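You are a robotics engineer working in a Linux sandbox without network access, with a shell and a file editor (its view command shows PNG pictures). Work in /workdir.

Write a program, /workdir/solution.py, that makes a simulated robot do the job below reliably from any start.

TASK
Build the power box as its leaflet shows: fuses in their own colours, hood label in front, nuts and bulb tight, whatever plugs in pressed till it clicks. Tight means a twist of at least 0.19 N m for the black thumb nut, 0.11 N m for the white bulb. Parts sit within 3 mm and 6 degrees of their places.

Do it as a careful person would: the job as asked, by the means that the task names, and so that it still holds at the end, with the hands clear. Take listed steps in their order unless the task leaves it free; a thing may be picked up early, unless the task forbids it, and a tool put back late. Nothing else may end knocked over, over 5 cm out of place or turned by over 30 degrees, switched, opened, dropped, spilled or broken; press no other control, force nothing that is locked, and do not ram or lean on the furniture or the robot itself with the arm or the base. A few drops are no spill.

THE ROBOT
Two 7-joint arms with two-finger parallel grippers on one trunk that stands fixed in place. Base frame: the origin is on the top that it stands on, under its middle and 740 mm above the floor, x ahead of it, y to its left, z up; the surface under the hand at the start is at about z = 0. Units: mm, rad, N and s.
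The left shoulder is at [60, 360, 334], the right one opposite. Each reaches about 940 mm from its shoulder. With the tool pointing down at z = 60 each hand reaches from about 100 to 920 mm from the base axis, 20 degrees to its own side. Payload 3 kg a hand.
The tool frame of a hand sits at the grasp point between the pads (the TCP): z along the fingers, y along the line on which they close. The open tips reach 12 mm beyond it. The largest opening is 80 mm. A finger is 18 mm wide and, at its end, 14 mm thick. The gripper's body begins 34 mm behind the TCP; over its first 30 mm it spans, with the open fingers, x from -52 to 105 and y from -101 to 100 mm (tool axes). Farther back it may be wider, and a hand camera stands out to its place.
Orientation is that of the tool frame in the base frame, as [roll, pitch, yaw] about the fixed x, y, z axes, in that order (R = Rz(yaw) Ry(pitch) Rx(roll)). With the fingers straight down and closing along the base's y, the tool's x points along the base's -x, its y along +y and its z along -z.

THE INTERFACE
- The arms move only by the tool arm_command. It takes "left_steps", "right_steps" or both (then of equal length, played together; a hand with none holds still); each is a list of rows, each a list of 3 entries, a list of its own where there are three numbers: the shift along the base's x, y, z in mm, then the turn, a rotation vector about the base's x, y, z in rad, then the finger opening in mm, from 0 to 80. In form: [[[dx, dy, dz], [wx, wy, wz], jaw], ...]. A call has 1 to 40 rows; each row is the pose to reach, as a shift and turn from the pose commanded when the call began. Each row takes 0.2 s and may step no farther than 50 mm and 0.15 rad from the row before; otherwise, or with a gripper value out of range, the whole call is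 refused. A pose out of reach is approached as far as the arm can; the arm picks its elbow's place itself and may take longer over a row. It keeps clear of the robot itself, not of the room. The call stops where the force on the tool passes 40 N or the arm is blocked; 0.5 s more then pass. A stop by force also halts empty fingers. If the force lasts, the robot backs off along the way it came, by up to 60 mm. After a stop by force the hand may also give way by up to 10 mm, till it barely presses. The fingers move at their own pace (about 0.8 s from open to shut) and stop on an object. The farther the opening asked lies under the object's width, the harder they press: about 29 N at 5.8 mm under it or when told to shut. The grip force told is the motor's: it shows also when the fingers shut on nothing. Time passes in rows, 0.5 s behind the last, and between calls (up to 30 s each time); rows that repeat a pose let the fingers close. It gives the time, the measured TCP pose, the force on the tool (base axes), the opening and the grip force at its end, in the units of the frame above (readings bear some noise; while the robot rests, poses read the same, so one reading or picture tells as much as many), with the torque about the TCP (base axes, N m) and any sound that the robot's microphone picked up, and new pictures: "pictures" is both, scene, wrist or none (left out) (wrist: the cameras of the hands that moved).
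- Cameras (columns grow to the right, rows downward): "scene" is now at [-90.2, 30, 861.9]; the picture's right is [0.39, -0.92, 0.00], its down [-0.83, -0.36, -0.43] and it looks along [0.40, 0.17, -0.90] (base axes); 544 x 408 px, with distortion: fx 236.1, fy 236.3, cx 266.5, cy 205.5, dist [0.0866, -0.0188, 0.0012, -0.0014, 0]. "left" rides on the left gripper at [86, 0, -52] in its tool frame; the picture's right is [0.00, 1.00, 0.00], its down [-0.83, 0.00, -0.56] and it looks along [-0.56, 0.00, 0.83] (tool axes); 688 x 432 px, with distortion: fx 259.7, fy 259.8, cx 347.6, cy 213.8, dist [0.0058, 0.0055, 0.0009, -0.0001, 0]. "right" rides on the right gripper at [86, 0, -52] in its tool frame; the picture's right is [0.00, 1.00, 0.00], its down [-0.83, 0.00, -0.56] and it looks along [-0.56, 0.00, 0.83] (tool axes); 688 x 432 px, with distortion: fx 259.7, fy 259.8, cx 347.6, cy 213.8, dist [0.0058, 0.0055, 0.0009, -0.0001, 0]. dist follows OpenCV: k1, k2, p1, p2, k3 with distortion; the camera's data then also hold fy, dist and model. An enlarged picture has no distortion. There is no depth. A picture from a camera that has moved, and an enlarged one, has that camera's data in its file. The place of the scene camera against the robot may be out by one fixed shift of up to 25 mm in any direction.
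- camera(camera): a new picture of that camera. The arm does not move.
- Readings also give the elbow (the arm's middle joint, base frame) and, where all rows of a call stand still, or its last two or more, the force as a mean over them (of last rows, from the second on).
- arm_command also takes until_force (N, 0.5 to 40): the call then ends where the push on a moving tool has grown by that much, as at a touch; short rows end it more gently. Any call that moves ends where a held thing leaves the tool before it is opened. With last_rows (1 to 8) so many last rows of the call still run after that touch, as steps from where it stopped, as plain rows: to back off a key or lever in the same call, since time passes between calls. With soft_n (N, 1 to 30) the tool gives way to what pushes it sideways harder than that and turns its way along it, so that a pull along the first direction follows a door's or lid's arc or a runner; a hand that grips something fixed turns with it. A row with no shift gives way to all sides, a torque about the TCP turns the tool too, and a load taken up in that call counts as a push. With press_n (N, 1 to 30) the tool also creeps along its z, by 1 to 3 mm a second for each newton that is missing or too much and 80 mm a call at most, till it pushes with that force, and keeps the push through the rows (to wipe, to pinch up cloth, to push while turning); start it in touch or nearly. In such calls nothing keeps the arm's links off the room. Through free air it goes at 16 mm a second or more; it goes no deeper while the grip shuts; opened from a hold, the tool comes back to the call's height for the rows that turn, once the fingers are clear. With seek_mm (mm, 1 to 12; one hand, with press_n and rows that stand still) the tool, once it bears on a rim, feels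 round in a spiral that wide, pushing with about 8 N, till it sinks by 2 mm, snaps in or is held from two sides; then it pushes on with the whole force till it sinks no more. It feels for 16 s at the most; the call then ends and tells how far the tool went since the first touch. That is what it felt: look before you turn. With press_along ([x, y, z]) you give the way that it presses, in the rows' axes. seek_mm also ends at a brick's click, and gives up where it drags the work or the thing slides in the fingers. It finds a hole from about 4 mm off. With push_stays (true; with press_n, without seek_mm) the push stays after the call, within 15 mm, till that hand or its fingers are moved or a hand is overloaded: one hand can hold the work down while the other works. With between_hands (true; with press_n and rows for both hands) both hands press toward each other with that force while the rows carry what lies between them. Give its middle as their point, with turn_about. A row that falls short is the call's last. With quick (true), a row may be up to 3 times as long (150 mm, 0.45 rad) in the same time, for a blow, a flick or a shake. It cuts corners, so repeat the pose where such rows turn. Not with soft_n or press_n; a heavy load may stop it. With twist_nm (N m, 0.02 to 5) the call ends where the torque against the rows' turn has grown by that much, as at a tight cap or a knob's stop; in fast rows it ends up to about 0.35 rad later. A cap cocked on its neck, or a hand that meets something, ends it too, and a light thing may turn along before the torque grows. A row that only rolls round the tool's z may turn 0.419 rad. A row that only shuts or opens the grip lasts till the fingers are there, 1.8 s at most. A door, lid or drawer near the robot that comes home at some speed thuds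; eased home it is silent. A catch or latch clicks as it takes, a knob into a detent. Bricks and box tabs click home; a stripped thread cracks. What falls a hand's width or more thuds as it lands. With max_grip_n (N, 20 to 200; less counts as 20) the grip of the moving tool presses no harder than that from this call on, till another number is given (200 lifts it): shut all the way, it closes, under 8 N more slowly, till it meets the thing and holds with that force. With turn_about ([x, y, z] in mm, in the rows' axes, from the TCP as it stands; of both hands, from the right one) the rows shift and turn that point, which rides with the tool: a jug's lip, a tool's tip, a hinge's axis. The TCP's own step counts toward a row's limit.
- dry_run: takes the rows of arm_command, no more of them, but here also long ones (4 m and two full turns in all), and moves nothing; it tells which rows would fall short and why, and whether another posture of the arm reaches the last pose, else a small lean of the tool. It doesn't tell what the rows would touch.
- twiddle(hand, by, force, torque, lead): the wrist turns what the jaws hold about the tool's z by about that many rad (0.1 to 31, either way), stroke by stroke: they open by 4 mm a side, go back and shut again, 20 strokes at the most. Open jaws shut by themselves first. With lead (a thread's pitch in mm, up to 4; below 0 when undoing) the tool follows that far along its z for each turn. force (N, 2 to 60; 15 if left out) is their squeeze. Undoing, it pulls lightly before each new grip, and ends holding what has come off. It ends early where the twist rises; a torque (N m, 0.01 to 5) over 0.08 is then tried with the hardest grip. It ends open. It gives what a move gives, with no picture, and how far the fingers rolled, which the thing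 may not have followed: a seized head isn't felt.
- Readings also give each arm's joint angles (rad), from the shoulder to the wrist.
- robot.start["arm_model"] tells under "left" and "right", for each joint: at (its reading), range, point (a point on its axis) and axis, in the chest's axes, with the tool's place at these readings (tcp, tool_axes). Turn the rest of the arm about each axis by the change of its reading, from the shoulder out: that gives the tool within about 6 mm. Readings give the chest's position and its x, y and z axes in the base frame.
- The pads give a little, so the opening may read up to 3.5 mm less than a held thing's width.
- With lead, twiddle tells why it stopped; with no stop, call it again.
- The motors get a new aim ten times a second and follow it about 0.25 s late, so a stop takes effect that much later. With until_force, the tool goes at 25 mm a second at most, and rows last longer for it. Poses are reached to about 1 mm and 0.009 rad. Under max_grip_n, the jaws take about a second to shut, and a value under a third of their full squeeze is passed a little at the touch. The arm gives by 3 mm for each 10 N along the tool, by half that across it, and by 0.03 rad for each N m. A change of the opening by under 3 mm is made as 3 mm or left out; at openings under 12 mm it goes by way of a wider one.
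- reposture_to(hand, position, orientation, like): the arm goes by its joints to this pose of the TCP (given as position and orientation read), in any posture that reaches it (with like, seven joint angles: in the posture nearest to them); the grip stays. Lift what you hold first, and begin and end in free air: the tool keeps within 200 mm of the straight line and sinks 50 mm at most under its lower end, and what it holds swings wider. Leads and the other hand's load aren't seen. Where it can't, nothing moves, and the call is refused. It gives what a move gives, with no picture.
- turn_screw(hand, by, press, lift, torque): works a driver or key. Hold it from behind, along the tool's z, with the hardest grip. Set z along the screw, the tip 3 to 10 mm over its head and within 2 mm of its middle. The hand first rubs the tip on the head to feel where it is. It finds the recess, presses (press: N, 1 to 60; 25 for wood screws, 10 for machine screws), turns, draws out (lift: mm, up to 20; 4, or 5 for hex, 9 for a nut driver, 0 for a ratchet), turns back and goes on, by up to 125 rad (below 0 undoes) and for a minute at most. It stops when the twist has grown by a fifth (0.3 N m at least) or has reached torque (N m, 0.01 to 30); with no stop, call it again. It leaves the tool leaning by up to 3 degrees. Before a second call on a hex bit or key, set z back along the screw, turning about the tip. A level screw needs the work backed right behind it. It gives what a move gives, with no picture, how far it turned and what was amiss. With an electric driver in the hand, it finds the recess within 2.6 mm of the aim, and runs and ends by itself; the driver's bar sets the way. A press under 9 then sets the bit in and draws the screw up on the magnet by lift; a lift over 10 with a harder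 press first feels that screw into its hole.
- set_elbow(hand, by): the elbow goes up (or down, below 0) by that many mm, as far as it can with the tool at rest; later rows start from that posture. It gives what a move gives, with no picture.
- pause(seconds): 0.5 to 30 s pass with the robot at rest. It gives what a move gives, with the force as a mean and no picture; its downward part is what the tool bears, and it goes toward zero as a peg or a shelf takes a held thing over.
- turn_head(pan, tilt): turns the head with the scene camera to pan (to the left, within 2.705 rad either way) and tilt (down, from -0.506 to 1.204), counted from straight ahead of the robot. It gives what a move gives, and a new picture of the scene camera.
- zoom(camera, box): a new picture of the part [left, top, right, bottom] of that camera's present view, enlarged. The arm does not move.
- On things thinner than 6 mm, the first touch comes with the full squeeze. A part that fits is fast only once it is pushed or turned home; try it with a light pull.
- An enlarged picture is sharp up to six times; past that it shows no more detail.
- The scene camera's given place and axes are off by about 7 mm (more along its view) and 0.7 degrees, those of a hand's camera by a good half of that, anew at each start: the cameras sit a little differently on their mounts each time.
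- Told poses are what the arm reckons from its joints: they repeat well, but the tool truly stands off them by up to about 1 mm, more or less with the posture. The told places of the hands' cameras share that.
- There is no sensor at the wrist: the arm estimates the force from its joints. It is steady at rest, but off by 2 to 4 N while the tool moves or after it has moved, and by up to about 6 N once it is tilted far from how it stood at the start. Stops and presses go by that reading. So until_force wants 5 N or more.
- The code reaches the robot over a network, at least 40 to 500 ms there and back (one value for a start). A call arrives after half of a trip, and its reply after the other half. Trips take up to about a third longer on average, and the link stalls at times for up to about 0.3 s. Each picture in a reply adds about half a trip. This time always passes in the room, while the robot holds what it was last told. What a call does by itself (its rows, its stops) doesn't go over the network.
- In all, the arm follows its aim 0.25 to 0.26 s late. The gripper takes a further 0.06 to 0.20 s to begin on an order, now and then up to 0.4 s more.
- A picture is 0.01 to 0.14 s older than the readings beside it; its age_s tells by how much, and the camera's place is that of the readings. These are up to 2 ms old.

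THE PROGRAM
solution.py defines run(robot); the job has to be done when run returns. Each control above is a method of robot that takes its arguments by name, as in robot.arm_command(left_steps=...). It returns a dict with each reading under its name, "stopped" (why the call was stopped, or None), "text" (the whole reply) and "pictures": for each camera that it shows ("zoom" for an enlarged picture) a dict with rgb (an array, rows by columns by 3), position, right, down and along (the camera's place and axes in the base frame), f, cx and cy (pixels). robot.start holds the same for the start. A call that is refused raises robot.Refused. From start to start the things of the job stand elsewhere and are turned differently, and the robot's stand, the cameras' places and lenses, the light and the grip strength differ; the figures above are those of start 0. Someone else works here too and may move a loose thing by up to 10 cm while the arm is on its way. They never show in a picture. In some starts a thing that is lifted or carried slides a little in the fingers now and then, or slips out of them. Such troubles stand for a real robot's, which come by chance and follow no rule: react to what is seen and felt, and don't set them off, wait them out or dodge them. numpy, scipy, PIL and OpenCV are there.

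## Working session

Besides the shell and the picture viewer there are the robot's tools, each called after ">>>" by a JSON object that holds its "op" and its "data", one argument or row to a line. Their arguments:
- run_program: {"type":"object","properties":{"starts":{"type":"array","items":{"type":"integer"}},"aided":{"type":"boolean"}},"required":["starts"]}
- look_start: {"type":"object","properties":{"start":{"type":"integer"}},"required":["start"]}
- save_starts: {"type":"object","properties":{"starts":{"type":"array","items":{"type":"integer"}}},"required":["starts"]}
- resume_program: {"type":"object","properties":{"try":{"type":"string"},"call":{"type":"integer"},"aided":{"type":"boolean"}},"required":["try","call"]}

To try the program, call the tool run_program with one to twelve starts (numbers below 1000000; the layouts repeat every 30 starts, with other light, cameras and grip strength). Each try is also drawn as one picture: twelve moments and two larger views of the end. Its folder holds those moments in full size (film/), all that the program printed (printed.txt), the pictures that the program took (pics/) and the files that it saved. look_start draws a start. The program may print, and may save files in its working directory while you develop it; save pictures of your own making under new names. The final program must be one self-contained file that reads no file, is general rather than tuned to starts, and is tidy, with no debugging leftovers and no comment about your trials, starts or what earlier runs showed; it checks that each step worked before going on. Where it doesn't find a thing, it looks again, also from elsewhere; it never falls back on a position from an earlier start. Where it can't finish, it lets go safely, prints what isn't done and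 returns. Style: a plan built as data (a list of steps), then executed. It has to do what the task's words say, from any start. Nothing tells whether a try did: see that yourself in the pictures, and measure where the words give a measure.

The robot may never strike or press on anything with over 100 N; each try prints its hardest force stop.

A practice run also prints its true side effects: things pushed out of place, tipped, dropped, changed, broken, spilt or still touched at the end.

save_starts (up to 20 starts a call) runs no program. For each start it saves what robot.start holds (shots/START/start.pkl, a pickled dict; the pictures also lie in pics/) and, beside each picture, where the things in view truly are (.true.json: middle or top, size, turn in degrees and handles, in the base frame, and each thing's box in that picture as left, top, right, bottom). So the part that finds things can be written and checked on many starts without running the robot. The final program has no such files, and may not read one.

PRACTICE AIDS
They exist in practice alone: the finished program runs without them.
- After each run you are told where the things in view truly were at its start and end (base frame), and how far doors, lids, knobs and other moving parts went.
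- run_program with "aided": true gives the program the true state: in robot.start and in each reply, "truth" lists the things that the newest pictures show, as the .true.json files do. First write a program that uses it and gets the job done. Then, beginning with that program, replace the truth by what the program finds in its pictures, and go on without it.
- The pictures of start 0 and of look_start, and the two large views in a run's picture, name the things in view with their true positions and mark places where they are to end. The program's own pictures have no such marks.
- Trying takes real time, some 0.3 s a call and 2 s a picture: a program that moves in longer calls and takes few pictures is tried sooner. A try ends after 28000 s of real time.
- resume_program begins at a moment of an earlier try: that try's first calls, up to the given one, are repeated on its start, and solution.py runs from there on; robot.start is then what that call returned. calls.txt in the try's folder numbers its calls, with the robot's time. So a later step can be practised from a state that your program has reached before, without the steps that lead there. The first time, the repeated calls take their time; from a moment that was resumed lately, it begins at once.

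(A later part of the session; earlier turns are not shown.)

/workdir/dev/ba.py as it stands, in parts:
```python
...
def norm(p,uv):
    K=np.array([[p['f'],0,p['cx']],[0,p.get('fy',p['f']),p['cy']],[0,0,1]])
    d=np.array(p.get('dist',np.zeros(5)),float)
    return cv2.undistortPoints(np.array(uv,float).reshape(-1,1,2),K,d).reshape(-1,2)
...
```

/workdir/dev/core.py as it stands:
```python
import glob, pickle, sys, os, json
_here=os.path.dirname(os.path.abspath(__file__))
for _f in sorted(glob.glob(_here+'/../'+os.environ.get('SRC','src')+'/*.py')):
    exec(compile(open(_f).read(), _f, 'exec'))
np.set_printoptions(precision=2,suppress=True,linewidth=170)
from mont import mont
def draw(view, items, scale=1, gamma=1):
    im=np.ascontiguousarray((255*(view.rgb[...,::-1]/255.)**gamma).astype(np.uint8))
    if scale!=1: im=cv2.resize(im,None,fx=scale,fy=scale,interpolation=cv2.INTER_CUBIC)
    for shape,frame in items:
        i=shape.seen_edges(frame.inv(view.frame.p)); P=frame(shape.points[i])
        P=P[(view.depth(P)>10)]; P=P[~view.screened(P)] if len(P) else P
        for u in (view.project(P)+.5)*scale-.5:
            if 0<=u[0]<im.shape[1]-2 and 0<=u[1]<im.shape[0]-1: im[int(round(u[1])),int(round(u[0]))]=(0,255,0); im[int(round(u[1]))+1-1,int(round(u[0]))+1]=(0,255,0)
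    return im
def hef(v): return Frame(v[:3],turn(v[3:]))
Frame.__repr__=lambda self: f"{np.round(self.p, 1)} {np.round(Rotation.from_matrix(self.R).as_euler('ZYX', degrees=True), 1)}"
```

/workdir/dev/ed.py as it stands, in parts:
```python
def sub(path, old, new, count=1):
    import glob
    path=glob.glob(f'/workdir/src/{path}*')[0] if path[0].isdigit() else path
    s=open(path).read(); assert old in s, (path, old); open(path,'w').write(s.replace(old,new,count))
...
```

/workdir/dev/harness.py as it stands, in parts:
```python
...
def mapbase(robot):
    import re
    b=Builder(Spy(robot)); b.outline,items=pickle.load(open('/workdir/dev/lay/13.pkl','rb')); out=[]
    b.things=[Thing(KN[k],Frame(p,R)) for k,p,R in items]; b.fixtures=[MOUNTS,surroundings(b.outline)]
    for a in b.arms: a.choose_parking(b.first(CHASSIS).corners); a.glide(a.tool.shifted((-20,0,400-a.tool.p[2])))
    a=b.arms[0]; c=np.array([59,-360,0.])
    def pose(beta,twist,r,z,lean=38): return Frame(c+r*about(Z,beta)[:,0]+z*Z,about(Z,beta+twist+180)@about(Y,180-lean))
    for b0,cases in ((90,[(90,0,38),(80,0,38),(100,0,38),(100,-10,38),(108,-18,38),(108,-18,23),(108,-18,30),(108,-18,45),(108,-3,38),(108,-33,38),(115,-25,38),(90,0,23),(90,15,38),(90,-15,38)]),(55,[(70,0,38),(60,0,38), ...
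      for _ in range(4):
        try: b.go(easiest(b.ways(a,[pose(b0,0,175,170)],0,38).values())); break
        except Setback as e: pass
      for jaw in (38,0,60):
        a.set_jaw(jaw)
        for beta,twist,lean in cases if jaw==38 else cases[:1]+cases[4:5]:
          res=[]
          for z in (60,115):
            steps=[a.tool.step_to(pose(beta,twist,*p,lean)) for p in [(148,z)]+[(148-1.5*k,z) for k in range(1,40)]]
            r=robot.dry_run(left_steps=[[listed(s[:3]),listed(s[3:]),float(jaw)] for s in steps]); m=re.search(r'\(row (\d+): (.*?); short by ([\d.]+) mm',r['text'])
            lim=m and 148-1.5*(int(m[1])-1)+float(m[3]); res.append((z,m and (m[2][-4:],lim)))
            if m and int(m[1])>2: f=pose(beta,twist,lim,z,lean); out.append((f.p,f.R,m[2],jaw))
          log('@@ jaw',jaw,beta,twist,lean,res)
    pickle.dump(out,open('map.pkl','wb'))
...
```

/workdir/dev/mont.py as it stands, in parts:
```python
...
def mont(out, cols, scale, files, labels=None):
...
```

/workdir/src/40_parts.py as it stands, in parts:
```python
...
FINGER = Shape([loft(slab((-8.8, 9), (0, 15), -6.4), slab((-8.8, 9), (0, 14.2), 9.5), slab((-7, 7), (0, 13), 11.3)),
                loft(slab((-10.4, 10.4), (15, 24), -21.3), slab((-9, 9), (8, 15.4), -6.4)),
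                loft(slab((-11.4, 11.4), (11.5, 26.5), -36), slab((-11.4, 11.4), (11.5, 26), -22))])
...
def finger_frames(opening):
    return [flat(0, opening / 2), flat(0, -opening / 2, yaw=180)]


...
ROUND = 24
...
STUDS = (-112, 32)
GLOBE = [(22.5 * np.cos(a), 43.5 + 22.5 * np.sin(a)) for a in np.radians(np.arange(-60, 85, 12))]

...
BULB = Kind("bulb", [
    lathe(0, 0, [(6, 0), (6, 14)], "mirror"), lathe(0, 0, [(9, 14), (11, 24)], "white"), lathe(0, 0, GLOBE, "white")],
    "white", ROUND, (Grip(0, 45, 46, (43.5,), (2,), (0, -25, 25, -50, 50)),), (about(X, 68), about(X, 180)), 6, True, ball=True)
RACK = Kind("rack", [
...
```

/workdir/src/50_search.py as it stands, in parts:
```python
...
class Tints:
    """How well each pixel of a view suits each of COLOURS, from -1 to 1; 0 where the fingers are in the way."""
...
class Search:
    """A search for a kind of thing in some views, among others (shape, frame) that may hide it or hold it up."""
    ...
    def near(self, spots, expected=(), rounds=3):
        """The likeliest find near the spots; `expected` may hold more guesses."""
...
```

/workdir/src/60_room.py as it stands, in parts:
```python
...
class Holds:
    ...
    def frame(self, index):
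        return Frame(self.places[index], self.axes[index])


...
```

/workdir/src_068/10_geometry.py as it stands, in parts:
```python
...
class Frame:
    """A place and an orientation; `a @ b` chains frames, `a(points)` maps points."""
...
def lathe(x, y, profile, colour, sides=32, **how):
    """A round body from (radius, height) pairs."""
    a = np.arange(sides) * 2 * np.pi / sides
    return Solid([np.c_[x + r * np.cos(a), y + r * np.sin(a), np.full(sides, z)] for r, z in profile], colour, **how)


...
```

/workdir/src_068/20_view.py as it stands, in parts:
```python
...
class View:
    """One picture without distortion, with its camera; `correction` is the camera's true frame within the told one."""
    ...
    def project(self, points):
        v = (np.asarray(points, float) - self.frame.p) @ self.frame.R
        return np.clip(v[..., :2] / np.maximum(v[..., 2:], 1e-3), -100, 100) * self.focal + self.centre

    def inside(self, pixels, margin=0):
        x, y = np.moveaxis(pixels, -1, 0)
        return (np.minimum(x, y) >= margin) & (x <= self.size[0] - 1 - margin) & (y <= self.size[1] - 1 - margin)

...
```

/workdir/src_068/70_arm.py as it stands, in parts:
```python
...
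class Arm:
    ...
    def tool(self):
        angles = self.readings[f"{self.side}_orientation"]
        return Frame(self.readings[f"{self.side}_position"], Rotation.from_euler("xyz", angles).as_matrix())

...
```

View /tmp/m21.png

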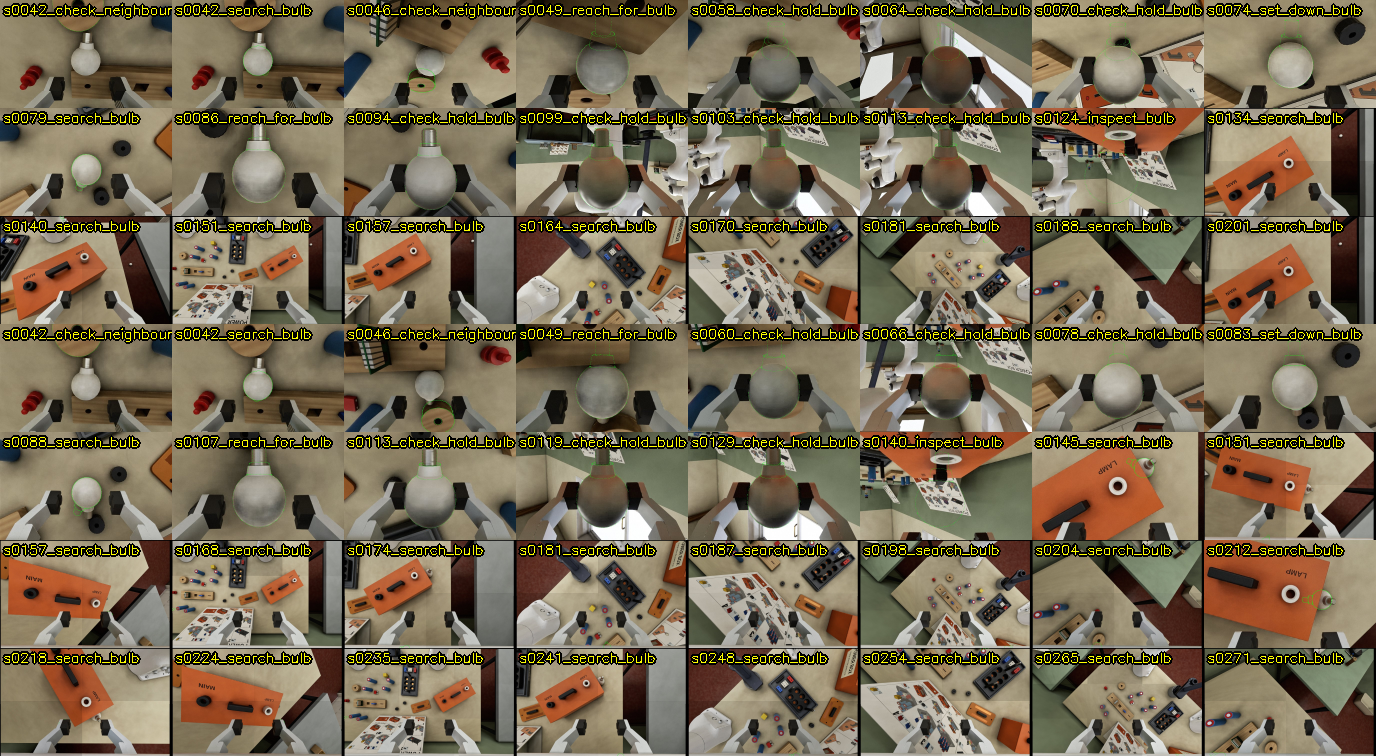

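```bash
cd /workdir; python - <<'E'
import cv2,glob,numpy as np
ims=[]
for f,box in (('runs/070_start21/s0086_reach_for_bulb.jpg',(230,0,460,260)),('runs/070_start21/s0094_check_hold_bulb.jpg',(230,0,460,260)),('runs/070_start141/s0107_reach_for_bulb.jpg',(230,0,460,260))):
    im=cv2.imread(f)[box[1]:box[3],box[0]:box[2]]; ims.append(cv2.resize(im,None,fx=2,fy=2,interpolation=cv2.INTER_CUBIC))
cv2.imwrite('/tmp/z.png',np.hstack(ims))
E
sed -n '/^def lathe/,/^def /p' src/10_geometry.py | head -12; sed -n '/^class Shape/,/def hides/p' src/10_geometry.py | sed -n '4,60p'
```

```text
def lathe(x, y, profile, colour, sides=32, **how):
    """A round body from (radius, height) pairs."""
    a = np.arange(sides) * 2 * np.pi / sides
    return Solid([np.c_[x + r * np.cos(a), y + r * np.sin(a), np.full(sides, z)] for r, z in profile], colour, **how)


def slot(x, y, wide, deep, z, colour=None, corner=0.0, **how):
    def __init__(self, solids, spacing=1.5):
        self.solids, self.bodies = solids, []
        ends, normals, owner, count = [], [], [], 0
        for index, solid in enumerate(solids):
            m, n = solid.rings.shape[:2]
            ids = count + np.arange(m * n).reshape(m, n)
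            count += m * n
            sides, top, planes = solid.faces()
            if not solid.mark:
                middle = solid.rings.mean((0, 1))
                self.bodies.append((planes, middle, np.linalg.norm(solid.rings - middle, axis=2).max()))
            if not solid.edges:
                continue
            layers = np.concatenate([np.tile(-top, (1, n, 1)), sides, np.tile(top, (1, n, 1))])
            along = np.stack([ids, np.roll(ids, -1, 1)], -1)
            if solid.mark:
                groups = [(along[-1], np.stack([layers[-1], -layers[-1] * 0], -2))]
            else:
                groups = [(along, np.stack([layers[:-1], layers[1:]], -2)),
                          (np.stack([ids[:-1], ids[1:]], -1), np.stack([sides, np.roll(sides, 1, 1)], -2))]
            for pairs, faces in groups:
                ends.append(pairs.reshape(-1, 2))
                normals.append(faces.reshape(-1, 2, 3))
                owner.append(np.full(len(ends[-1]), index))
        self.corners = np.vstack([s.rings.reshape(-1, 3) for s in solids])
        if not ends:
            return
        ends, normals, owner = np.vstack(ends), np.vstack(normals), np.concatenate(owner)
        span = self.corners[ends[:, 1]] - self.corners[ends[:, 0]]
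        length = np.linalg.norm(span, axis=1)
        counts = np.maximum(1, np.round(length / spacing)).astype(int)
        edge = np.repeat(np.arange(len(ends)), counts)
        self.ends, self.part = ends[edge], (np.concatenate([np.arange(c) for c in counts]) + 0.5) / counts[edge]
        self.points = self.corners[self.ends[:, 0]] + span[edge] * self.part[:, None]
        self.tangents, self.normals, self.owner = unit(span)[edge], normals[edge], owner[edge]
        self.weight = np.minimum(1.0, (length / counts)[edge] / spacing)
        self.sharp = (self.normals[:, 0] * self.normals[:, 1]).sum(1) < 0.8

    def hides(self, eye, points, slack=0.3):
```

View /tmp/z.png

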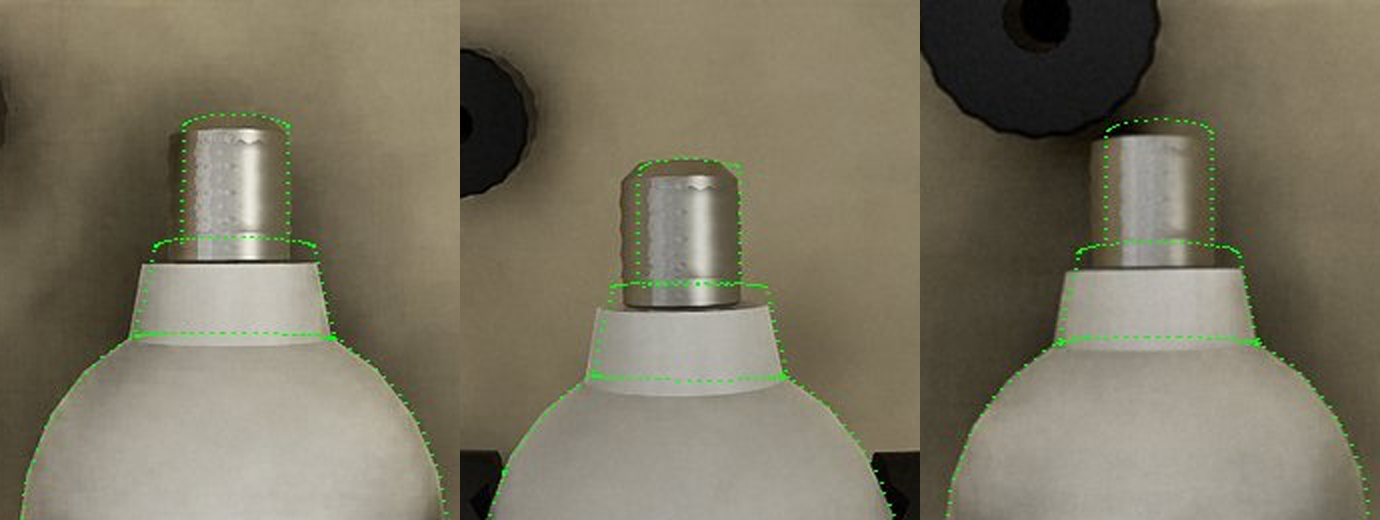

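```bash
cd /workdir; python - <<'E'
import sys; sys.path.insert(0,'/workdir/dev')
from ed import *
sub('40','''    lathe(0, 0, [(6, 0), (6, 14)], "mirror"), lathe(0, 0, [(9, 14), (11, 24)], "white"), lathe(0, 0, GLOBE, "white")],
    "white", ROUND,''','''    lathe(0, 0, [(5, 0), (6.8, 2), (6.8, 18)], "mirror"), lathe(0, 0, [(9.9, 16.2), (11.9, 27)], "white"),
    lathe(0, 0, GLOBE, "white")],
    "white", ROUND,''')
sub('40','np.arange(-60, 85, 12)','np.arange(-72, 85, 12)')
E
sed -n '/^BULB/,/^RACK/p' src/40_parts.py | head -5; grep -E "^(10[0-9]|11[0-9]|12[0-3]) " runs/070_start21/log.txt | cut -c1-150 | head -14
cat > dev/t27.py <<'E'
import sys; sys.path.insert(0,'/workdir/dev')
from core import *
def load(run,n):
    p=f'/workdir/runs/{run}/pics/{n:03d}_zoom'; d=json.load(open(p+'.json')); d['rgb']=cv2.imread(p+'.png')[...,::-1]; return View(d)
CAM=Frame((86,0,-52),np.array([[0,1,0],[-.8290,0,-.5592],[-.5592,0,.8290]]).T)
def table(run):
    cs=[]
    for f in sorted(glob.glob(f'/workdir/runs/{run}/pics/0[0-3]?_zoom.json')):
        v=load(run,int(os.path.basename(f)[:3]))
        if v.frame.p[2]>500:
            px=v.project(np.mgrid[0:550:10,-400:400:10,0:1].reshape(3,-1).T); c,r=px[v.inside(px)].astype(int).T; cs.append(v.rgb[r,c])
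    return np.median(np.vstack(cs),0)
def near_n(run,n): return min((int(os.path.basename(f).split('_')[0]) for f in glob.glob(f'/workdir/runs/{run}/pics/*_zoom.png')),key=lambda k:abs(k-n)+.1*(k<n))
A,B,C,D_='068_start321','068_start322','070_start21','070_start141'
cases=[(A,964,(344,216)),(A,975,(344,248)),(A,1058,(344,280)),(A,1068,(344,200)),(A,1081,(348,232)),(A,1086,(344,232)),(B,852,(340,242)),(B,864,(345,221)),(B,795,(351,251))]
for run in (C,D_):
    for f in sorted(glob.glob(f'/workdir/runs/{run}/pics/0[4-9]?_zoom.json')):
        n=int(os.path.basename(f)[:3]); v=load(run,n)
        for c in ((370.5,-360.3,22.5),(425,-2,22.5)):
            if 115<np.linalg.norm(v.frame.p-c)<175 and v.inside(v.project(np.array(c)),150): cases.append((run,n,v.project(np.array(c))))
part=int(sys.argv[1]); ims=[];labs=[]
for run,n,px in cases[:20][part::2]:
    v=load(run,n); tool=v.frame@CAM.inv
    ray=v.frame.R@np.r_[(np.array(px)-v.centre)/v.focal,1]; c=v.frame.p+ray*(22.5-v.frame.p[2])/ray[2]
    v.screens=[(FINGER,tool@f) for f in finger_frames(51)]
    se=Search(BULB,[Tints(v,table(run))],[]); f=se.near(np.mgrid[-30:31:5,-30:31:5].reshape(2,-1).T+c[:2],(),1); d=-f.frame.R[:,2]
    print(run[4:],n,'sup %.2f match %.2f bonus %.2f'%(f.support,f.match,f.bonus),'slope %4.0f bear %4.0f'%(np.degrees(np.arcsin(d[2])),np.degrees(np.arctan2(d[1],d[0]))))
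    ims.append(cv2.dilate(draw(v,[(BULB.shape,f.frame)]),np.ones((2,2)))[:,130:560]); labs.append(f'{run[9:]} {n}')
mont(f'/tmp/t25_{part}.png',10,0.33,ims,labs)
E
export OMP_NUM_THREADS=1; python dev/t27.py 0 > /tmp/a0 2>&1 & python dev/t27.py 1 > /tmp/a1 2>&1; wait; sort /tmp/a0 /tmp/a1; python dev/mont.py /tmp/t25.png 1 1 /tmp/t25_0.png /tmp/t25_1.png
```

```text
BULB = Kind("bulb", [
    lathe(0, 0, [(5, 0), (6.8, 2), (6.8, 18)], "mirror"), lathe(0, 0, [(9.9, 16.2), (11.9, 27)], "white"),
    lathe(0, 0, GLOBE, "white")],
    "white", ROUND, (Grip(0, 45, 46, (43.5,), (2,), (0, -25, 25, -50, 50)),), (about(X, 68), about(X, 180)), 6, True, ball=True)
RACK = Kind("rack", [
101 repost l  -> t 144.9 319.4 559.5 202.8 F 1.8 -4.5 -3.0 w 43.2 38.8 Tz -0.06 q -0.639 0.026 -0.412 2.525 0.689 1.499 -2.747
102 arm_co l 1x(-0.6 0.7 -0.2 r0.2 j0) -> t 146.4 318.6 560.8 202.5 F 1.9 -3.8 -2.5 w 43.2 39.0 Tz -0.08
105 arm_co l 1x(-0.8 -1.2 -0.4 r0.6 j0) -> t 147.8 317.4 559.4 202.4 F 2.2 -3.4 -2.7 w 43.2 38.5 Tz -0.14
106 arm_co l 4x(0.4 0.2 -30.8 r0.4 j0) until_force=8 -> t 149.6 317.3 560.0 171.0 F 1.1 -3.4 -0.8 w 43.2 39.0 Tz -0.02
108 arm_co l 1x(0.7 -1.4 0.5 r0.5 j0) -> t 150.6 318.6 559.0 171.7 F 1.5 -2.7 -1.8 w 43.2 39.0 Tz -0.04
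109 arm_co l 1x(-0.6 -0.4 -0.2 r0.4 j0) -> t 151.4 317.7 557.9 171.5 F 1.8 -1.7 -1.0 w 43.2 38.5 Tz -0.08
110 arm_co l 5x(0.3 0.7 -21.0 r0.4 j0) until_force=6 -> t 152.5 317.5 558.1 168.3 F 1.9 -1.5 0.1 w 43.2 39.1 touch Tz -0.07
111 arm_co l 4x(0.5 0.5 -17.8 r0.2 j0) until_force=6 -> t 153.5 317.5 558.3 168.2 F 1.9 -2.2 -0.3 w 43.2 38.8 touch Tz -0.08
112 arm_co l 1x(0.0 0.0 5.0 r0.0 j0) -> t 154.3 317.6 558.1 173.1 F 1.2 -1.9 -2.1 w 43.2 38.6 Tz -0.11
114 arm_co l 1x(0.3 0.4 -1.3 r0.2 j0) until_force=8 -> t 155.4 318.4 558.5 171.2 F 0.2 -0.8 -0.8 w 43.2 38.7 Tz -0.04
116 arm_co l 1x(-0.7 -0.5 0.4 r0.6 j0) -> t 156.3 317.5 558.4 172.4 F -0.1 -1.5 -2.1 w 43.2 38.7 Tz 0.04
117 arm_co l 1x(0.2 -0.4 -0.8 r0.4 j0) -> t 157.1 317.5 558.2 171.4 F -0.3 -1.9 -1.9 w 43.2 38.6 Tz 0.07
118 arm_co l 5x(0.2 -0.2 -20.8 r0.2 j0) until_force=6 -> t 158.3 317.4 558.5 167.8 F 0.4 -0.8 0.1 w 43.2 39.0 touch Tz 0.01
119 arm_co l 4x(0.3 -0.5 -17.2 r0.2 j0) until_force=6 -> t 159.3 317.4 558.5 167.8 F 1.7 -0.7 -0.2 w 43.2 38.5 touch Tz -0.15
start141 47 sup 0.66 match 0.92 bonus -0.16 slope  -22 bear   27
start141 53 sup 0.77 match 0.71 bonus -0.15 slope  -22 bear  176
start141 68 sup 0.13 match 0.73 bonus 0.08 slope  -90 bear  -77
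start141 69 sup 0.15 match 0.62 bonus 0.08 slope  -88 bear -110
start141 91 sup 0.24 match 0.95 bonus 0.08 slope  -87 bear   -0
start21 46 sup 0.76 match 0.82 bonus 0.00 slope  -22 bear   39
start21 52 sup 0.52 match 0.49 bonus 0.00 slope  -22 bear  -77
start21 65 sup 0.07 match 0.79 bonus 0.08 slope  -90 bear -113
start21 87 sup 0.87 match 0.46 bonus 0.00 slope  -22 bear    0
start21 93 sup 0.70 match 0.70 bonus 0.00 slope  -22 bear  -66
start21 98 sup 0.70 match 0.87 bonus 0.00 slope  -22 bear  -47
start321 1058 sup 0.63 match 0.41 bonus -0.15 slope   90 bear  130
start321 1068 sup 0.70 match 0.33 bonus 0.00 slope   90 bear   15
start321 1081 sup 0.64 match 0.53 bonus 0.00 slope   90 bear   93
start321 1086 sup 0.66 match 0.18 bonus -0.01 slope   90 bear -156
start321 964 sup 0.68 match 0.24 bonus -0.14 slope  -15 bear   27
start321 975 sup 0.72 match 0.79 bonus 0.00 slope  -22 bear  176
start322 795 sup 0.90 match 0.66 bonus 0.08 slope  -90 bear  154
start322 852 sup 0.79 match 0.65 bonus -0.16 slope  -22 bear   47
start322 864 sup 0.56 match 0.14 bonus -0.03 slope  -22 bear -100
```

View /tmp/t25.png

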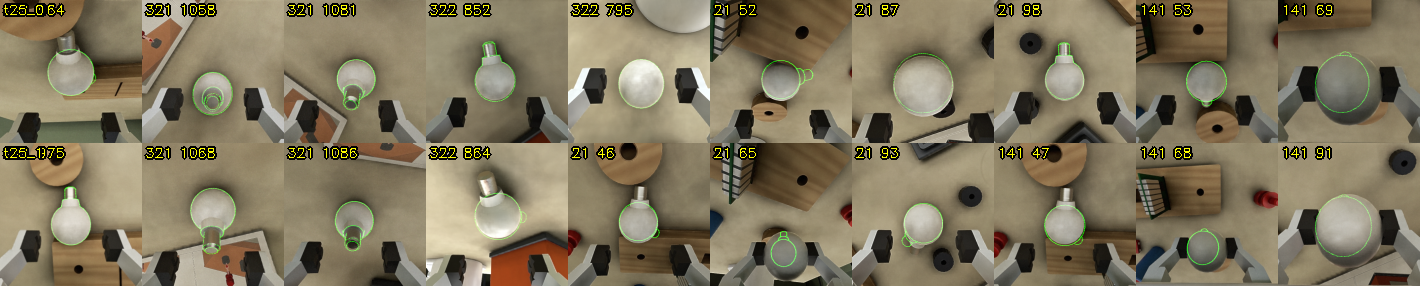

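```bash
cd /workdir && cat src/50_search.py && cat dev/t27.py
```

```text
# ---------------------------------------------------------------------------
# Finding things
# ---------------------------------------------------------------------------

RESTING = 0.35


def table_colour(view):
    """The colour of the table in a view of most of it."""
    pixels = view.project(np.mgrid[0:550:10, -400:400:10, 0:1].reshape(3, -1).T)
    columns, rows = pixels[view.inside(pixels)].astype(int).T
    return np.median(view.rgb[rows, columns], 0)


def suitabilities(rgb, table):
    """How well pixels suit each of COLOURS, judged against the table's colour."""
    def suitability(bounds):
        inside = [np.minimum(f - low, high - f) / soft for f, (low, high), soft in zip(features, bounds, (0.04, 0.04, 0.12))]
        return np.clip(np.minimum.reduce(inside), -1, 1)

    logs = np.log((rgb + np.float32(8)) / np.float32(table + 8))
    features = logs[..., 0] - logs[..., 1], logs[..., 2] - logs[..., 1], logs.max(-1)
    maps, black = {colour: suitability(bounds) for colour, bounds in COLOURS.items()}, suitability(BLACK)
    for colour, also in (("dark", black), ("green", np.minimum(black, 0.4)), ("print", np.minimum(-maps["table"], 0.15))):
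        maps[colour] = np.maximum(maps[colour], also)
    return list(maps.values())


class Tints:
    """How well each pixel of a view suits each of COLOURS, from -1 to 1; 0 where the fingers are in the way."""

    TAKEN = -0.3

    def __init__(self, view, table):
        self.view, self.lids = view, np.zeros(view.rgb.shape[:2], np.float16)
        self.maps, smooth = np.zeros((len(COLOURS), *view.rgb.shape[:2]), np.float16), cv2.GaussianBlur(view.rgb, (3, 3), 0)
        for top in range(0, len(smooth), 64):
            self.maps[:, top:top + 64] = suitabilities(smooth[top:top + 64], table)
        self.maps[:, view.rgb.max(-1) == 0] = 0
        for shape, frame in view.screens:
            for solid in shape.solids:
                self.maps[(slice(None), *self.cover(frame(solid.rings), 1.5))] = 0

    def of(self, colour):
        return self.maps[list(COLOURS).index(colour)]

    def cover(self, corners, margin):
        """Rows and columns of the pixels on a convex body that is grown by `margin` mm."""
        points = self.view.before(corners.reshape(-1, 3))
        if len(points) == 0:
            return np.zeros((2, 0), int)
        hull = cv2.convexHull(np.round(self.view.project(points)).astype(np.int32))
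        mask = np.zeros(self.maps.shape[1:], np.uint8)
        cv2.fillConvexPoly(mask, hull, 1)
        pad = int(2 * abs(margin) * self.view.focal[0] / max(self.view.depth(points).mean(), 50))
        cv2.polylines(mask, [hull], True, int(margin >= 0), 1 + pad)
        x, y, wide, high = cv2.boundingRect(mask)
        rows, columns = np.nonzero(mask[y:y + high, x:x + wide])
        return rows + y, columns + x

    def reserve(self, corners):
        """Keeps the pixels on a body in the search, whatever lies around it."""
        self.lids[tuple(self.cover(corners, 3))] = np.inf

    def explain(self, items):
        """Takes the pixels that (solids, frame) pairs account for out of the search; a solid's top hides all that are lower."""
        bodies = [(frame(solid.rings).reshape(-1, 3), solid.colour) for solids, frame in items for solid in solids if solid.colour]
        for corners, colour in sorted(bodies, key=lambda body: -body[0][:, 2].max()):
            top, (rows, columns) = corners[:, 2].max(), self.cover(corners, 8 if colour == "card" else 3)
            own = self.lids[rows, columns] < top + 3
            if colour in COLOURS:
                own &= self.of(colour)[rows, columns] > -0.9
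            rows, columns = rows[own], columns[own]
            self.maps[:, rows, columns] = np.where(self.maps[:, rows, columns] == 0, 0, self.TAKEN)
            lid = tuple(self.cover(corners[corners[:, 2] > top - 3], -3))
            self.lids[lid] = np.maximum(self.lids[lid], top)

    def confine(self, outline):
        """Takes all that lies beyond the table out of the search."""
        inside = np.zeros(self.maps.shape[1:], bool)
        inside[tuple(self.cover(np.c_[outline, np.zeros(4)], 0))] = True
        self.maps[:, ~inside] = np.minimum(self.maps[:, ~inside], 0)

    def at(self, colours, points):
        pixels = self.view.project(points) + 0.5
        inside = self.view.inside(pixels)
        pixels = np.where(inside[..., None], pixels, 0).astype(int)
        return self.maps[colours, pixels[..., 1], pixels[..., 0]] * inside

    def around(self, colour, points, radius):
        """The mean suitability for a colour within about `radius` mm of each point."""
        shrink = max(1, round(radius * self.view.focal[0] / self.view.depth(points).mean() / 2))
        small = cv2.resize(np.maximum(np.float32(self.of(colour)), 0), None, fx=1 / shrink, fy=1 / shrink,
                           interpolation=cv2.INTER_AREA)
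        pixels = self.view.project(points)
        columns, rows = np.clip(pixels / shrink, 0, np.array(small.shape[::-1]) - 1).astype(int).T
        return cv2.GaussianBlur(small, (0, 0), 1.2)[rows, columns] * self.view.inside(pixels)

    def agreement(self, kind, places, axes):
        """For many poses of a kind: the area that shows in its colours less that which doesn't, and all that shows."""
        points, normals, colours = kind.paint
        points = placed(points, places, axes)
        rays = self.view.frame.p - points
        facing = np.maximum(0, np.einsum("npi,npi->np", rays, normals @ axes.transpose(0, 2, 1)))
        facing *= self.view.frame.p[2] ** 2 * np.einsum("npi,npi->np", rays, rays) ** -1.5
        values = self.at(colours, points)
        return (facing * values).sum(1), (facing * (values != 0)).sum(1)


def table_outline(tints):
    """The table's corners, from where its colour shows."""
    grid = np.mgrid[-150:900:10, -1100:1100:10, 0:1][..., 0].transpose(1, 2, 0)
    shows = np.any([t.at(0, grid) > 0 for t in tints], 0)
    labels, count = ndimage.label(ndimage.binary_dilation(ndimage.binary_opening(shows, iterations=2)))
    sizes = np.bincount(labels[labels > 0])
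    return cv2.boxPoints(cv2.minAreaRect(grid[sizes[labels] > 0.08 * sizes.max()][:, :2].astype(np.float32)))


def within(outline, points, margin=0):
    """Which points lie inside a rectangle by at least the margin."""
    sides = outline[[1, 3]] - outline[0]
    along = (points[..., :2] - outline[0]) @ unit(sides).T
    return ((along > margin) & (along < np.linalg.norm(sides, axis=1) - margin)).all(-1)


def usualness(kind, frame, floor=0):
    """A bonus for standing upright on the table or in a holder, none for resting in a known way, a penalty for any other pose."""
    slopes = np.abs(np.arccos(np.clip([R[2, 2] for R in (frame.R, np.eye(3), *kind.lying)], -1, 1)))
    like = np.abs(slopes[1:] - slopes[0]) < 0.09
    rests = np.abs(kind.lowest(frame) - np.array([0, kind.perch, floor])) < max(2, kind.radius / 35)
    return 0.08 if like[0] and rests[:2].any() else 0.0 if like.any() and rests.any() else -0.08


@dataclass
class Find:
    """A pose, how well its edges and its colours match the picture (1 at best), and the edges and area that it explains."""
    frame: Frame
    support: float
    match: float
    evidence: np.ndarray
    bonus: float

    @property
    def likeness(self):
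        return (self.support + self.match) / 2


def likeliest(finds):
    most = 1 + np.abs([find.evidence for find in finds]).max(0)
    return max(finds, key=lambda find: 0.5 * find.likeness + 0.35 * (find.evidence / most).sum() + find.bonus)


class Search:
    """A search for a kind of thing in some views, among others (shape, frame) that may hide it or hold it up."""

    def __init__(self, kind, tints, others):
        self.kind, self.tints, self.others = kind, tints, others
        self.relief, self.tried = Relief(others), []

    def floor(self, points):
        return self.relief.heights(points, 0)

    def area(self, places, axes):
        return sum(t.agreement(self.kind, places, axes)[0] for t in self.tints)

    def peaks(self, spots, heights, count):
        """The points over the spots, at these heights, around which the main colour shows most."""
        kind, grid = self.kind, np.vstack([np.c_[spots, np.broadcast_to(z, len(spots))] for z in heights])
        heat = sum(t.around(kind.colour, grid, kind.radius / 3) for t in self.tints)
        for _ in range(count):
            best = grid[heat.argmax()]
            heat[np.linalg.norm((grid - best) * (1, 1, 0.5), axis=1) < 0.7 * kind.radius] = -np.inf
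            self.tried.append(best)
            yield best

    def colour_pose(self, hearts, turns, lift, free=(0, 0, 1)):
        """The pose that covers the colours best, sought from each of the places with each of the turns.

        It turns only about the `free` axes; `lift` tells from its heart and its skin how far it has to rise."""
        def best_of(hearts, axes):
            places, shape = (hearts - axes @ kind.heart).reshape(-1, 3), axes.shape[:2]
            rise = lift(hearts.reshape(-1, 3), placed(kind.skin, places, axes.reshape(-1, 3, 3)))[:, None] * Z
            scores = self.area(places + rise, axes.reshape(-1, 3, 3)).reshape(shape)
            best = np.arange(len(scores)), scores.argmax(1)
            return (hearts + rise.reshape(*shape, 3))[best], axes[best], scores[best]

        kind, rng = self.kind, np.random.default_rng(0)
        hearts, axes = np.broadcast_arrays(np.array(list(hearts))[:, None, :, None], np.array(turns))
        hearts, axes, scores = best_of(hearts[..., 0], axes)
        for size, keep in zip(np.geomspace(2, 0.06, 14), (12, 8, 6, 4, 3, 3, 2, 2, 2, 2, 2, 2, 2, 2)):
            top = np.argsort(-scores)[:keep]
            steps = rng.normal(size=(len(top), 50, 6)) * np.linspace(0, size, 50)[:, None]
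            spins = Rotation.from_rotvec(steps[..., 3:].reshape(-1, 3) * free * 0.3).as_matrix().reshape(len(top), 50, 3, 3)
            hearts, axes, scores = best_of(hearts[top, None] + steps[..., :3] * kind.radius / 4, spins @ axes[top, None])
        best = scores.argmax()
        return Frame(hearts[best] - axes[best] @ kind.heart, axes[best])

    def standing(self, points):
        """The level of an upright thing at each place: in a holder if there is anything, else on the table."""
        return self.kind.perch * (self.floor(points) > 0)

    def into_place(self, hearts, skins):
        return self.standing(hearts) - skins[..., 2].min(1)

    def onto_floor(self, hearts, skins):
        return self.floor(hearts) - skins[..., 2].min(1)

    def into_touch(self, hearts, skins):
        """The rise after which a pose neither floats nor is sunk in, but for a few points that may be in a hole."""
        gaps = np.sort(skins[..., 2] - self.floor(skins))
        return np.maximum(np.clip(0, -gaps[:, gaps.shape[1] // 5], 3 - gaps[:, 0]), -skins[..., 2].min(1))

    def quarter_turns(self, pose):
        """The pose, and those of its quarter turns about the vertical that the colours can't tell from it."""
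        heart, kept = pose(self.kind.heart), []
        poses = [Frame(heart, about(Z, yaw)) @ pose.shifted(-heart) for yaw in (0, 180, 90, 270)]
        areas = self.area(*stacked(poses))
        for turned, area in zip(poses, areas):
            if not kept or (area > 0.7 * areas[0] and not any(self.kind.alike(turned, other, 7) for other in kept)):
                kept.append(self.kind.plain(turned))
        return kept

    def slid(self, pose, rise):
        """A pose that is moved along the nearest camera's line of sight until it has risen by so much."""
        sight = min((pose(self.kind.middle) - t.view.frame.p for t in self.tints), key=np.linalg.norm)
        return pose.shifted(sight * rise / sight[2])

    def settled(self, pose):
        """An upright pose, stood on the table or in a holder if that isn't far."""
        rise = self.standing(pose.p) - pose.p[2]
        return self.slid(pose, rise) if pose.R[2, 2] > 0.99 and abs(rise) < 8 else pose

    def lain(self, pose):
        """A pose that is nearly one of lying on a floor, made exactly so; any other is only kept out of the table."""
        kind, pose = self.kind, self.slid(pose, max(0, -1.5 - self.kind.lowest(pose)))
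        floor = self.floor(pose(kind.heart))
        for R, spin in itertools.product(kind.lying, kind.spins[:1 if kind.symmetry == ROUND else None]):
            up = kind.plain(pose).R @ (R @ spin.R)[2]
            if angle_between(up, Z) < 9 and abs(kind.lowest(pose) - floor) < 4:
                return kind.resting(*pose(kind.middle)[:2], turn(np.cross(up, Z)) @ pose.R, floor)
        return pose

    def guesses(self, spots):
        """Poses worth a closer look, each with its doubt."""
        kind, floors, shift = self.kind, self.floor(spots), 2 + self.kind.radius / 60
        stances, turns = (np.eye(3), *kind.lying), np.array([about(Z, yaw) for yaw in np.arange(0, 360, 12)])
        cov = doubt((shift, shift, RESTING), (0.5 + kind.shaky, 0.5 + kind.shaky, 1 + 60 * shift / kind.radius))
        options = [(np.eye(3), self.standing(spots), self.into_place)]
        options += [(R, floors, self.onto_floor) for R in stances[not floors.any():] if kind.grips]
        for R, levels, lift in options:
            hearts = self.peaks(spots, [levels + kind.resting(0, 0, R)(kind.heart)[2]], 5)
            yield from ((turned, cov) for turned in self.quarter_turns(self.colour_pose(hearts, turns @ R, lift)))
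        if kind.grips:
            hearts = self.peaks(spots, np.arange(10, min(floors.max(), 120) + 70, 14), 4)
            yield kind.plain(self.colour_pose(hearts, np.vstack([turns @ R for R in stances]), self.into_touch, 1)), doubt(shift, 5)

    def plausibility(self, frame):
        """How usual a pose is, less a penalty if it floats or is sunk into other things, other than into a holder."""
        kind, heart = self.kind, frame(self.kind.heart)
        perched = kind.perch and frame.R[2, 2] > 0.95 and abs(frame.p[2] - kind.perch) < 4 and heart[2] > self.floor(heart)
        amiss = 0 if perched else abs(self.into_touch(heart[None], frame(kind.skin)[None])[0])
        return usualness(kind, frame, self.floor(heart)) - min(amiss / 50, 0.25)

    def appraise(self, pose, cov, bonus=0.0):
        """Fits a pose to each view by itself, as the cameras don't quite agree."""
        kind = self.kind
        fits = [fit_edges([(kind.shape, t.view)], pose, cov, self.others) for t in self.tints]
        area, shown = sum(np.ravel(t.agreement(kind, *stacked([fit.frame]))) for t, fit in zip(self.tints, fits))
        found, length = np.array([fit.support * fit.shown for fit in fits]) + 1e-6, sum(fit.shown for fit in fits)
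        frame = pose.nudged(np.average([pose.step_to(fit.frame) for fit in fits], 0, found))
        support, match = found.sum() / max(length, 25), area / max(shown, 0.12 * len(kind.paint[0]))
        return Find(frame, support, match, np.array([found.sum() - 0.3 * length, area]), bonus + self.plausibility(frame))

    def near(self, spots, expected=(), rounds=3):
        """The likeliest find near the spots; `expected` may hold more guesses."""
        kind, finds = self.kind, [self.appraise(*guess) for guess in (*expected, *self.guesses(spots))]
        best = likeliest(finds)
        if kind.twin is not None:
            best = likeliest([*finds, self.appraise(kind.twin_of(best.frame), doubt(1 + kind.radius / 60, 1))])
        if kind.grips and best.support < 0.55:
            best = likeliest([best, self.appraise(best.frame, doubt(4, 5, pivot=best.frame.R @ kind.middle))])
        best.frame = self.lain(best.frame)
        spots = spots[np.linalg.norm(spots[:, None] - np.array(self.tried)[:, :2], axis=2).min(1) > 25]
        if best.likeness > 0.55 or rounds == 1 or len(spots) == 0:
            return best
        return max(best, self.near(spots, (), rounds - 1), key=lambda find: find.likeness + find.bonus)
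import sys; sys.path.insert(0,'/workdir/dev')
from core import *
def load(run,n):
    p=f'/workdir/runs/{run}/pics/{n:03d}_zoom'; d=json.load(open(p+'.json')); d['rgb']=cv2.imread(p+'.png')[...,::-1]; return View(d)
CAM=Frame((86,0,-52),np.array([[0,1,0],[-.8290,0,-.5592],[-.5592,0,.8290]]).T)
def table(run):
    cs=[]
    for f in sorted(glob.glob(f'/workdir/runs/{run}/pics/0[0-3]?_zoom.json')):
        v=load(run,int(os.path.basename(f)[:3]))
        if v.frame.p[2]>500:
            px=v.project(np.mgrid[0:550:10,-400:400:10,0:1].reshape(3,-1).T); c,r=px[v.inside(px)].astype(int).T; cs.append(v.rgb[r,c])
    return np.median(np.vstack(cs),0)
def near_n(run,n): return min((int(os.path.basename(f).split('_')[0]) for f in glob.glob(f'/workdir/runs/{run}/pics/*_zoom.png')),key=lambda k:abs(k-n)+.1*(k<n))
A,B,C,D_='068_start321','068_start322','070_start21','070_start141'
cases=[(A,964,(344,216)),(A,975,(344,248)),(A,1058,(344,280)),(A,1068,(344,200)),(A,1081,(348,232)),(A,1086,(344,232)),(B,852,(340,242)),(B,864,(345,221)),(B,795,(351,251))]
for run in (C,D_):
    for f in sorted(glob.glob(f'/workdir/runs/{run}/pics/0[4-9]?_zoom.json')):
        n=int(os.path.basename(f)[:3]); v=load(run,n)
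        for c in ((370.5,-360.3,22.5),(425,-2,22.5)):
            if 115<np.linalg.norm(v.frame.p-c)<175 and v.inside(v.project(np.array(c)),150): cases.append((run,n,v.project(np.array(c))))
part=int(sys.argv[1]); ims=[];labs=[]
for run,n,px in cases[:20][part::2]:
    v=load(run,n); tool=v.frame@CAM.inv
    ray=v.frame.R@np.r_[(np.array(px)-v.centre)/v.focal,1]; c=v.frame.p+ray*(22.5-v.frame.p[2])/ray[2]
    v.screens=[(FINGER,tool@f) for f in finger_frames(51)]
    se=Search(BULB,[Tints(v,table(run))],[]); f=se.near(np.mgrid[-30:31:5,-30:31:5].reshape(2,-1).T+c[:2],(),1); d=-f.frame.R[:,2]
    print(run[4:],n,'sup %.2f match %.2f bonus %.2f'%(f.support,f.match,f.bonus),'slope %4.0f bear %4.0f'%(np.degrees(np.arcsin(d[2])),np.degrees(np.arctan2(d[1],d[0]))))
    ims.append(cv2.dilate(draw(v,[(BULB.shape,f.frame)]),np.ones((2,2)))[:,130:560]); labs.append(f'{run[9:]} {n}')
mont(f'/tmp/t25_{part}.png',10,0.33,ims,labs)
```

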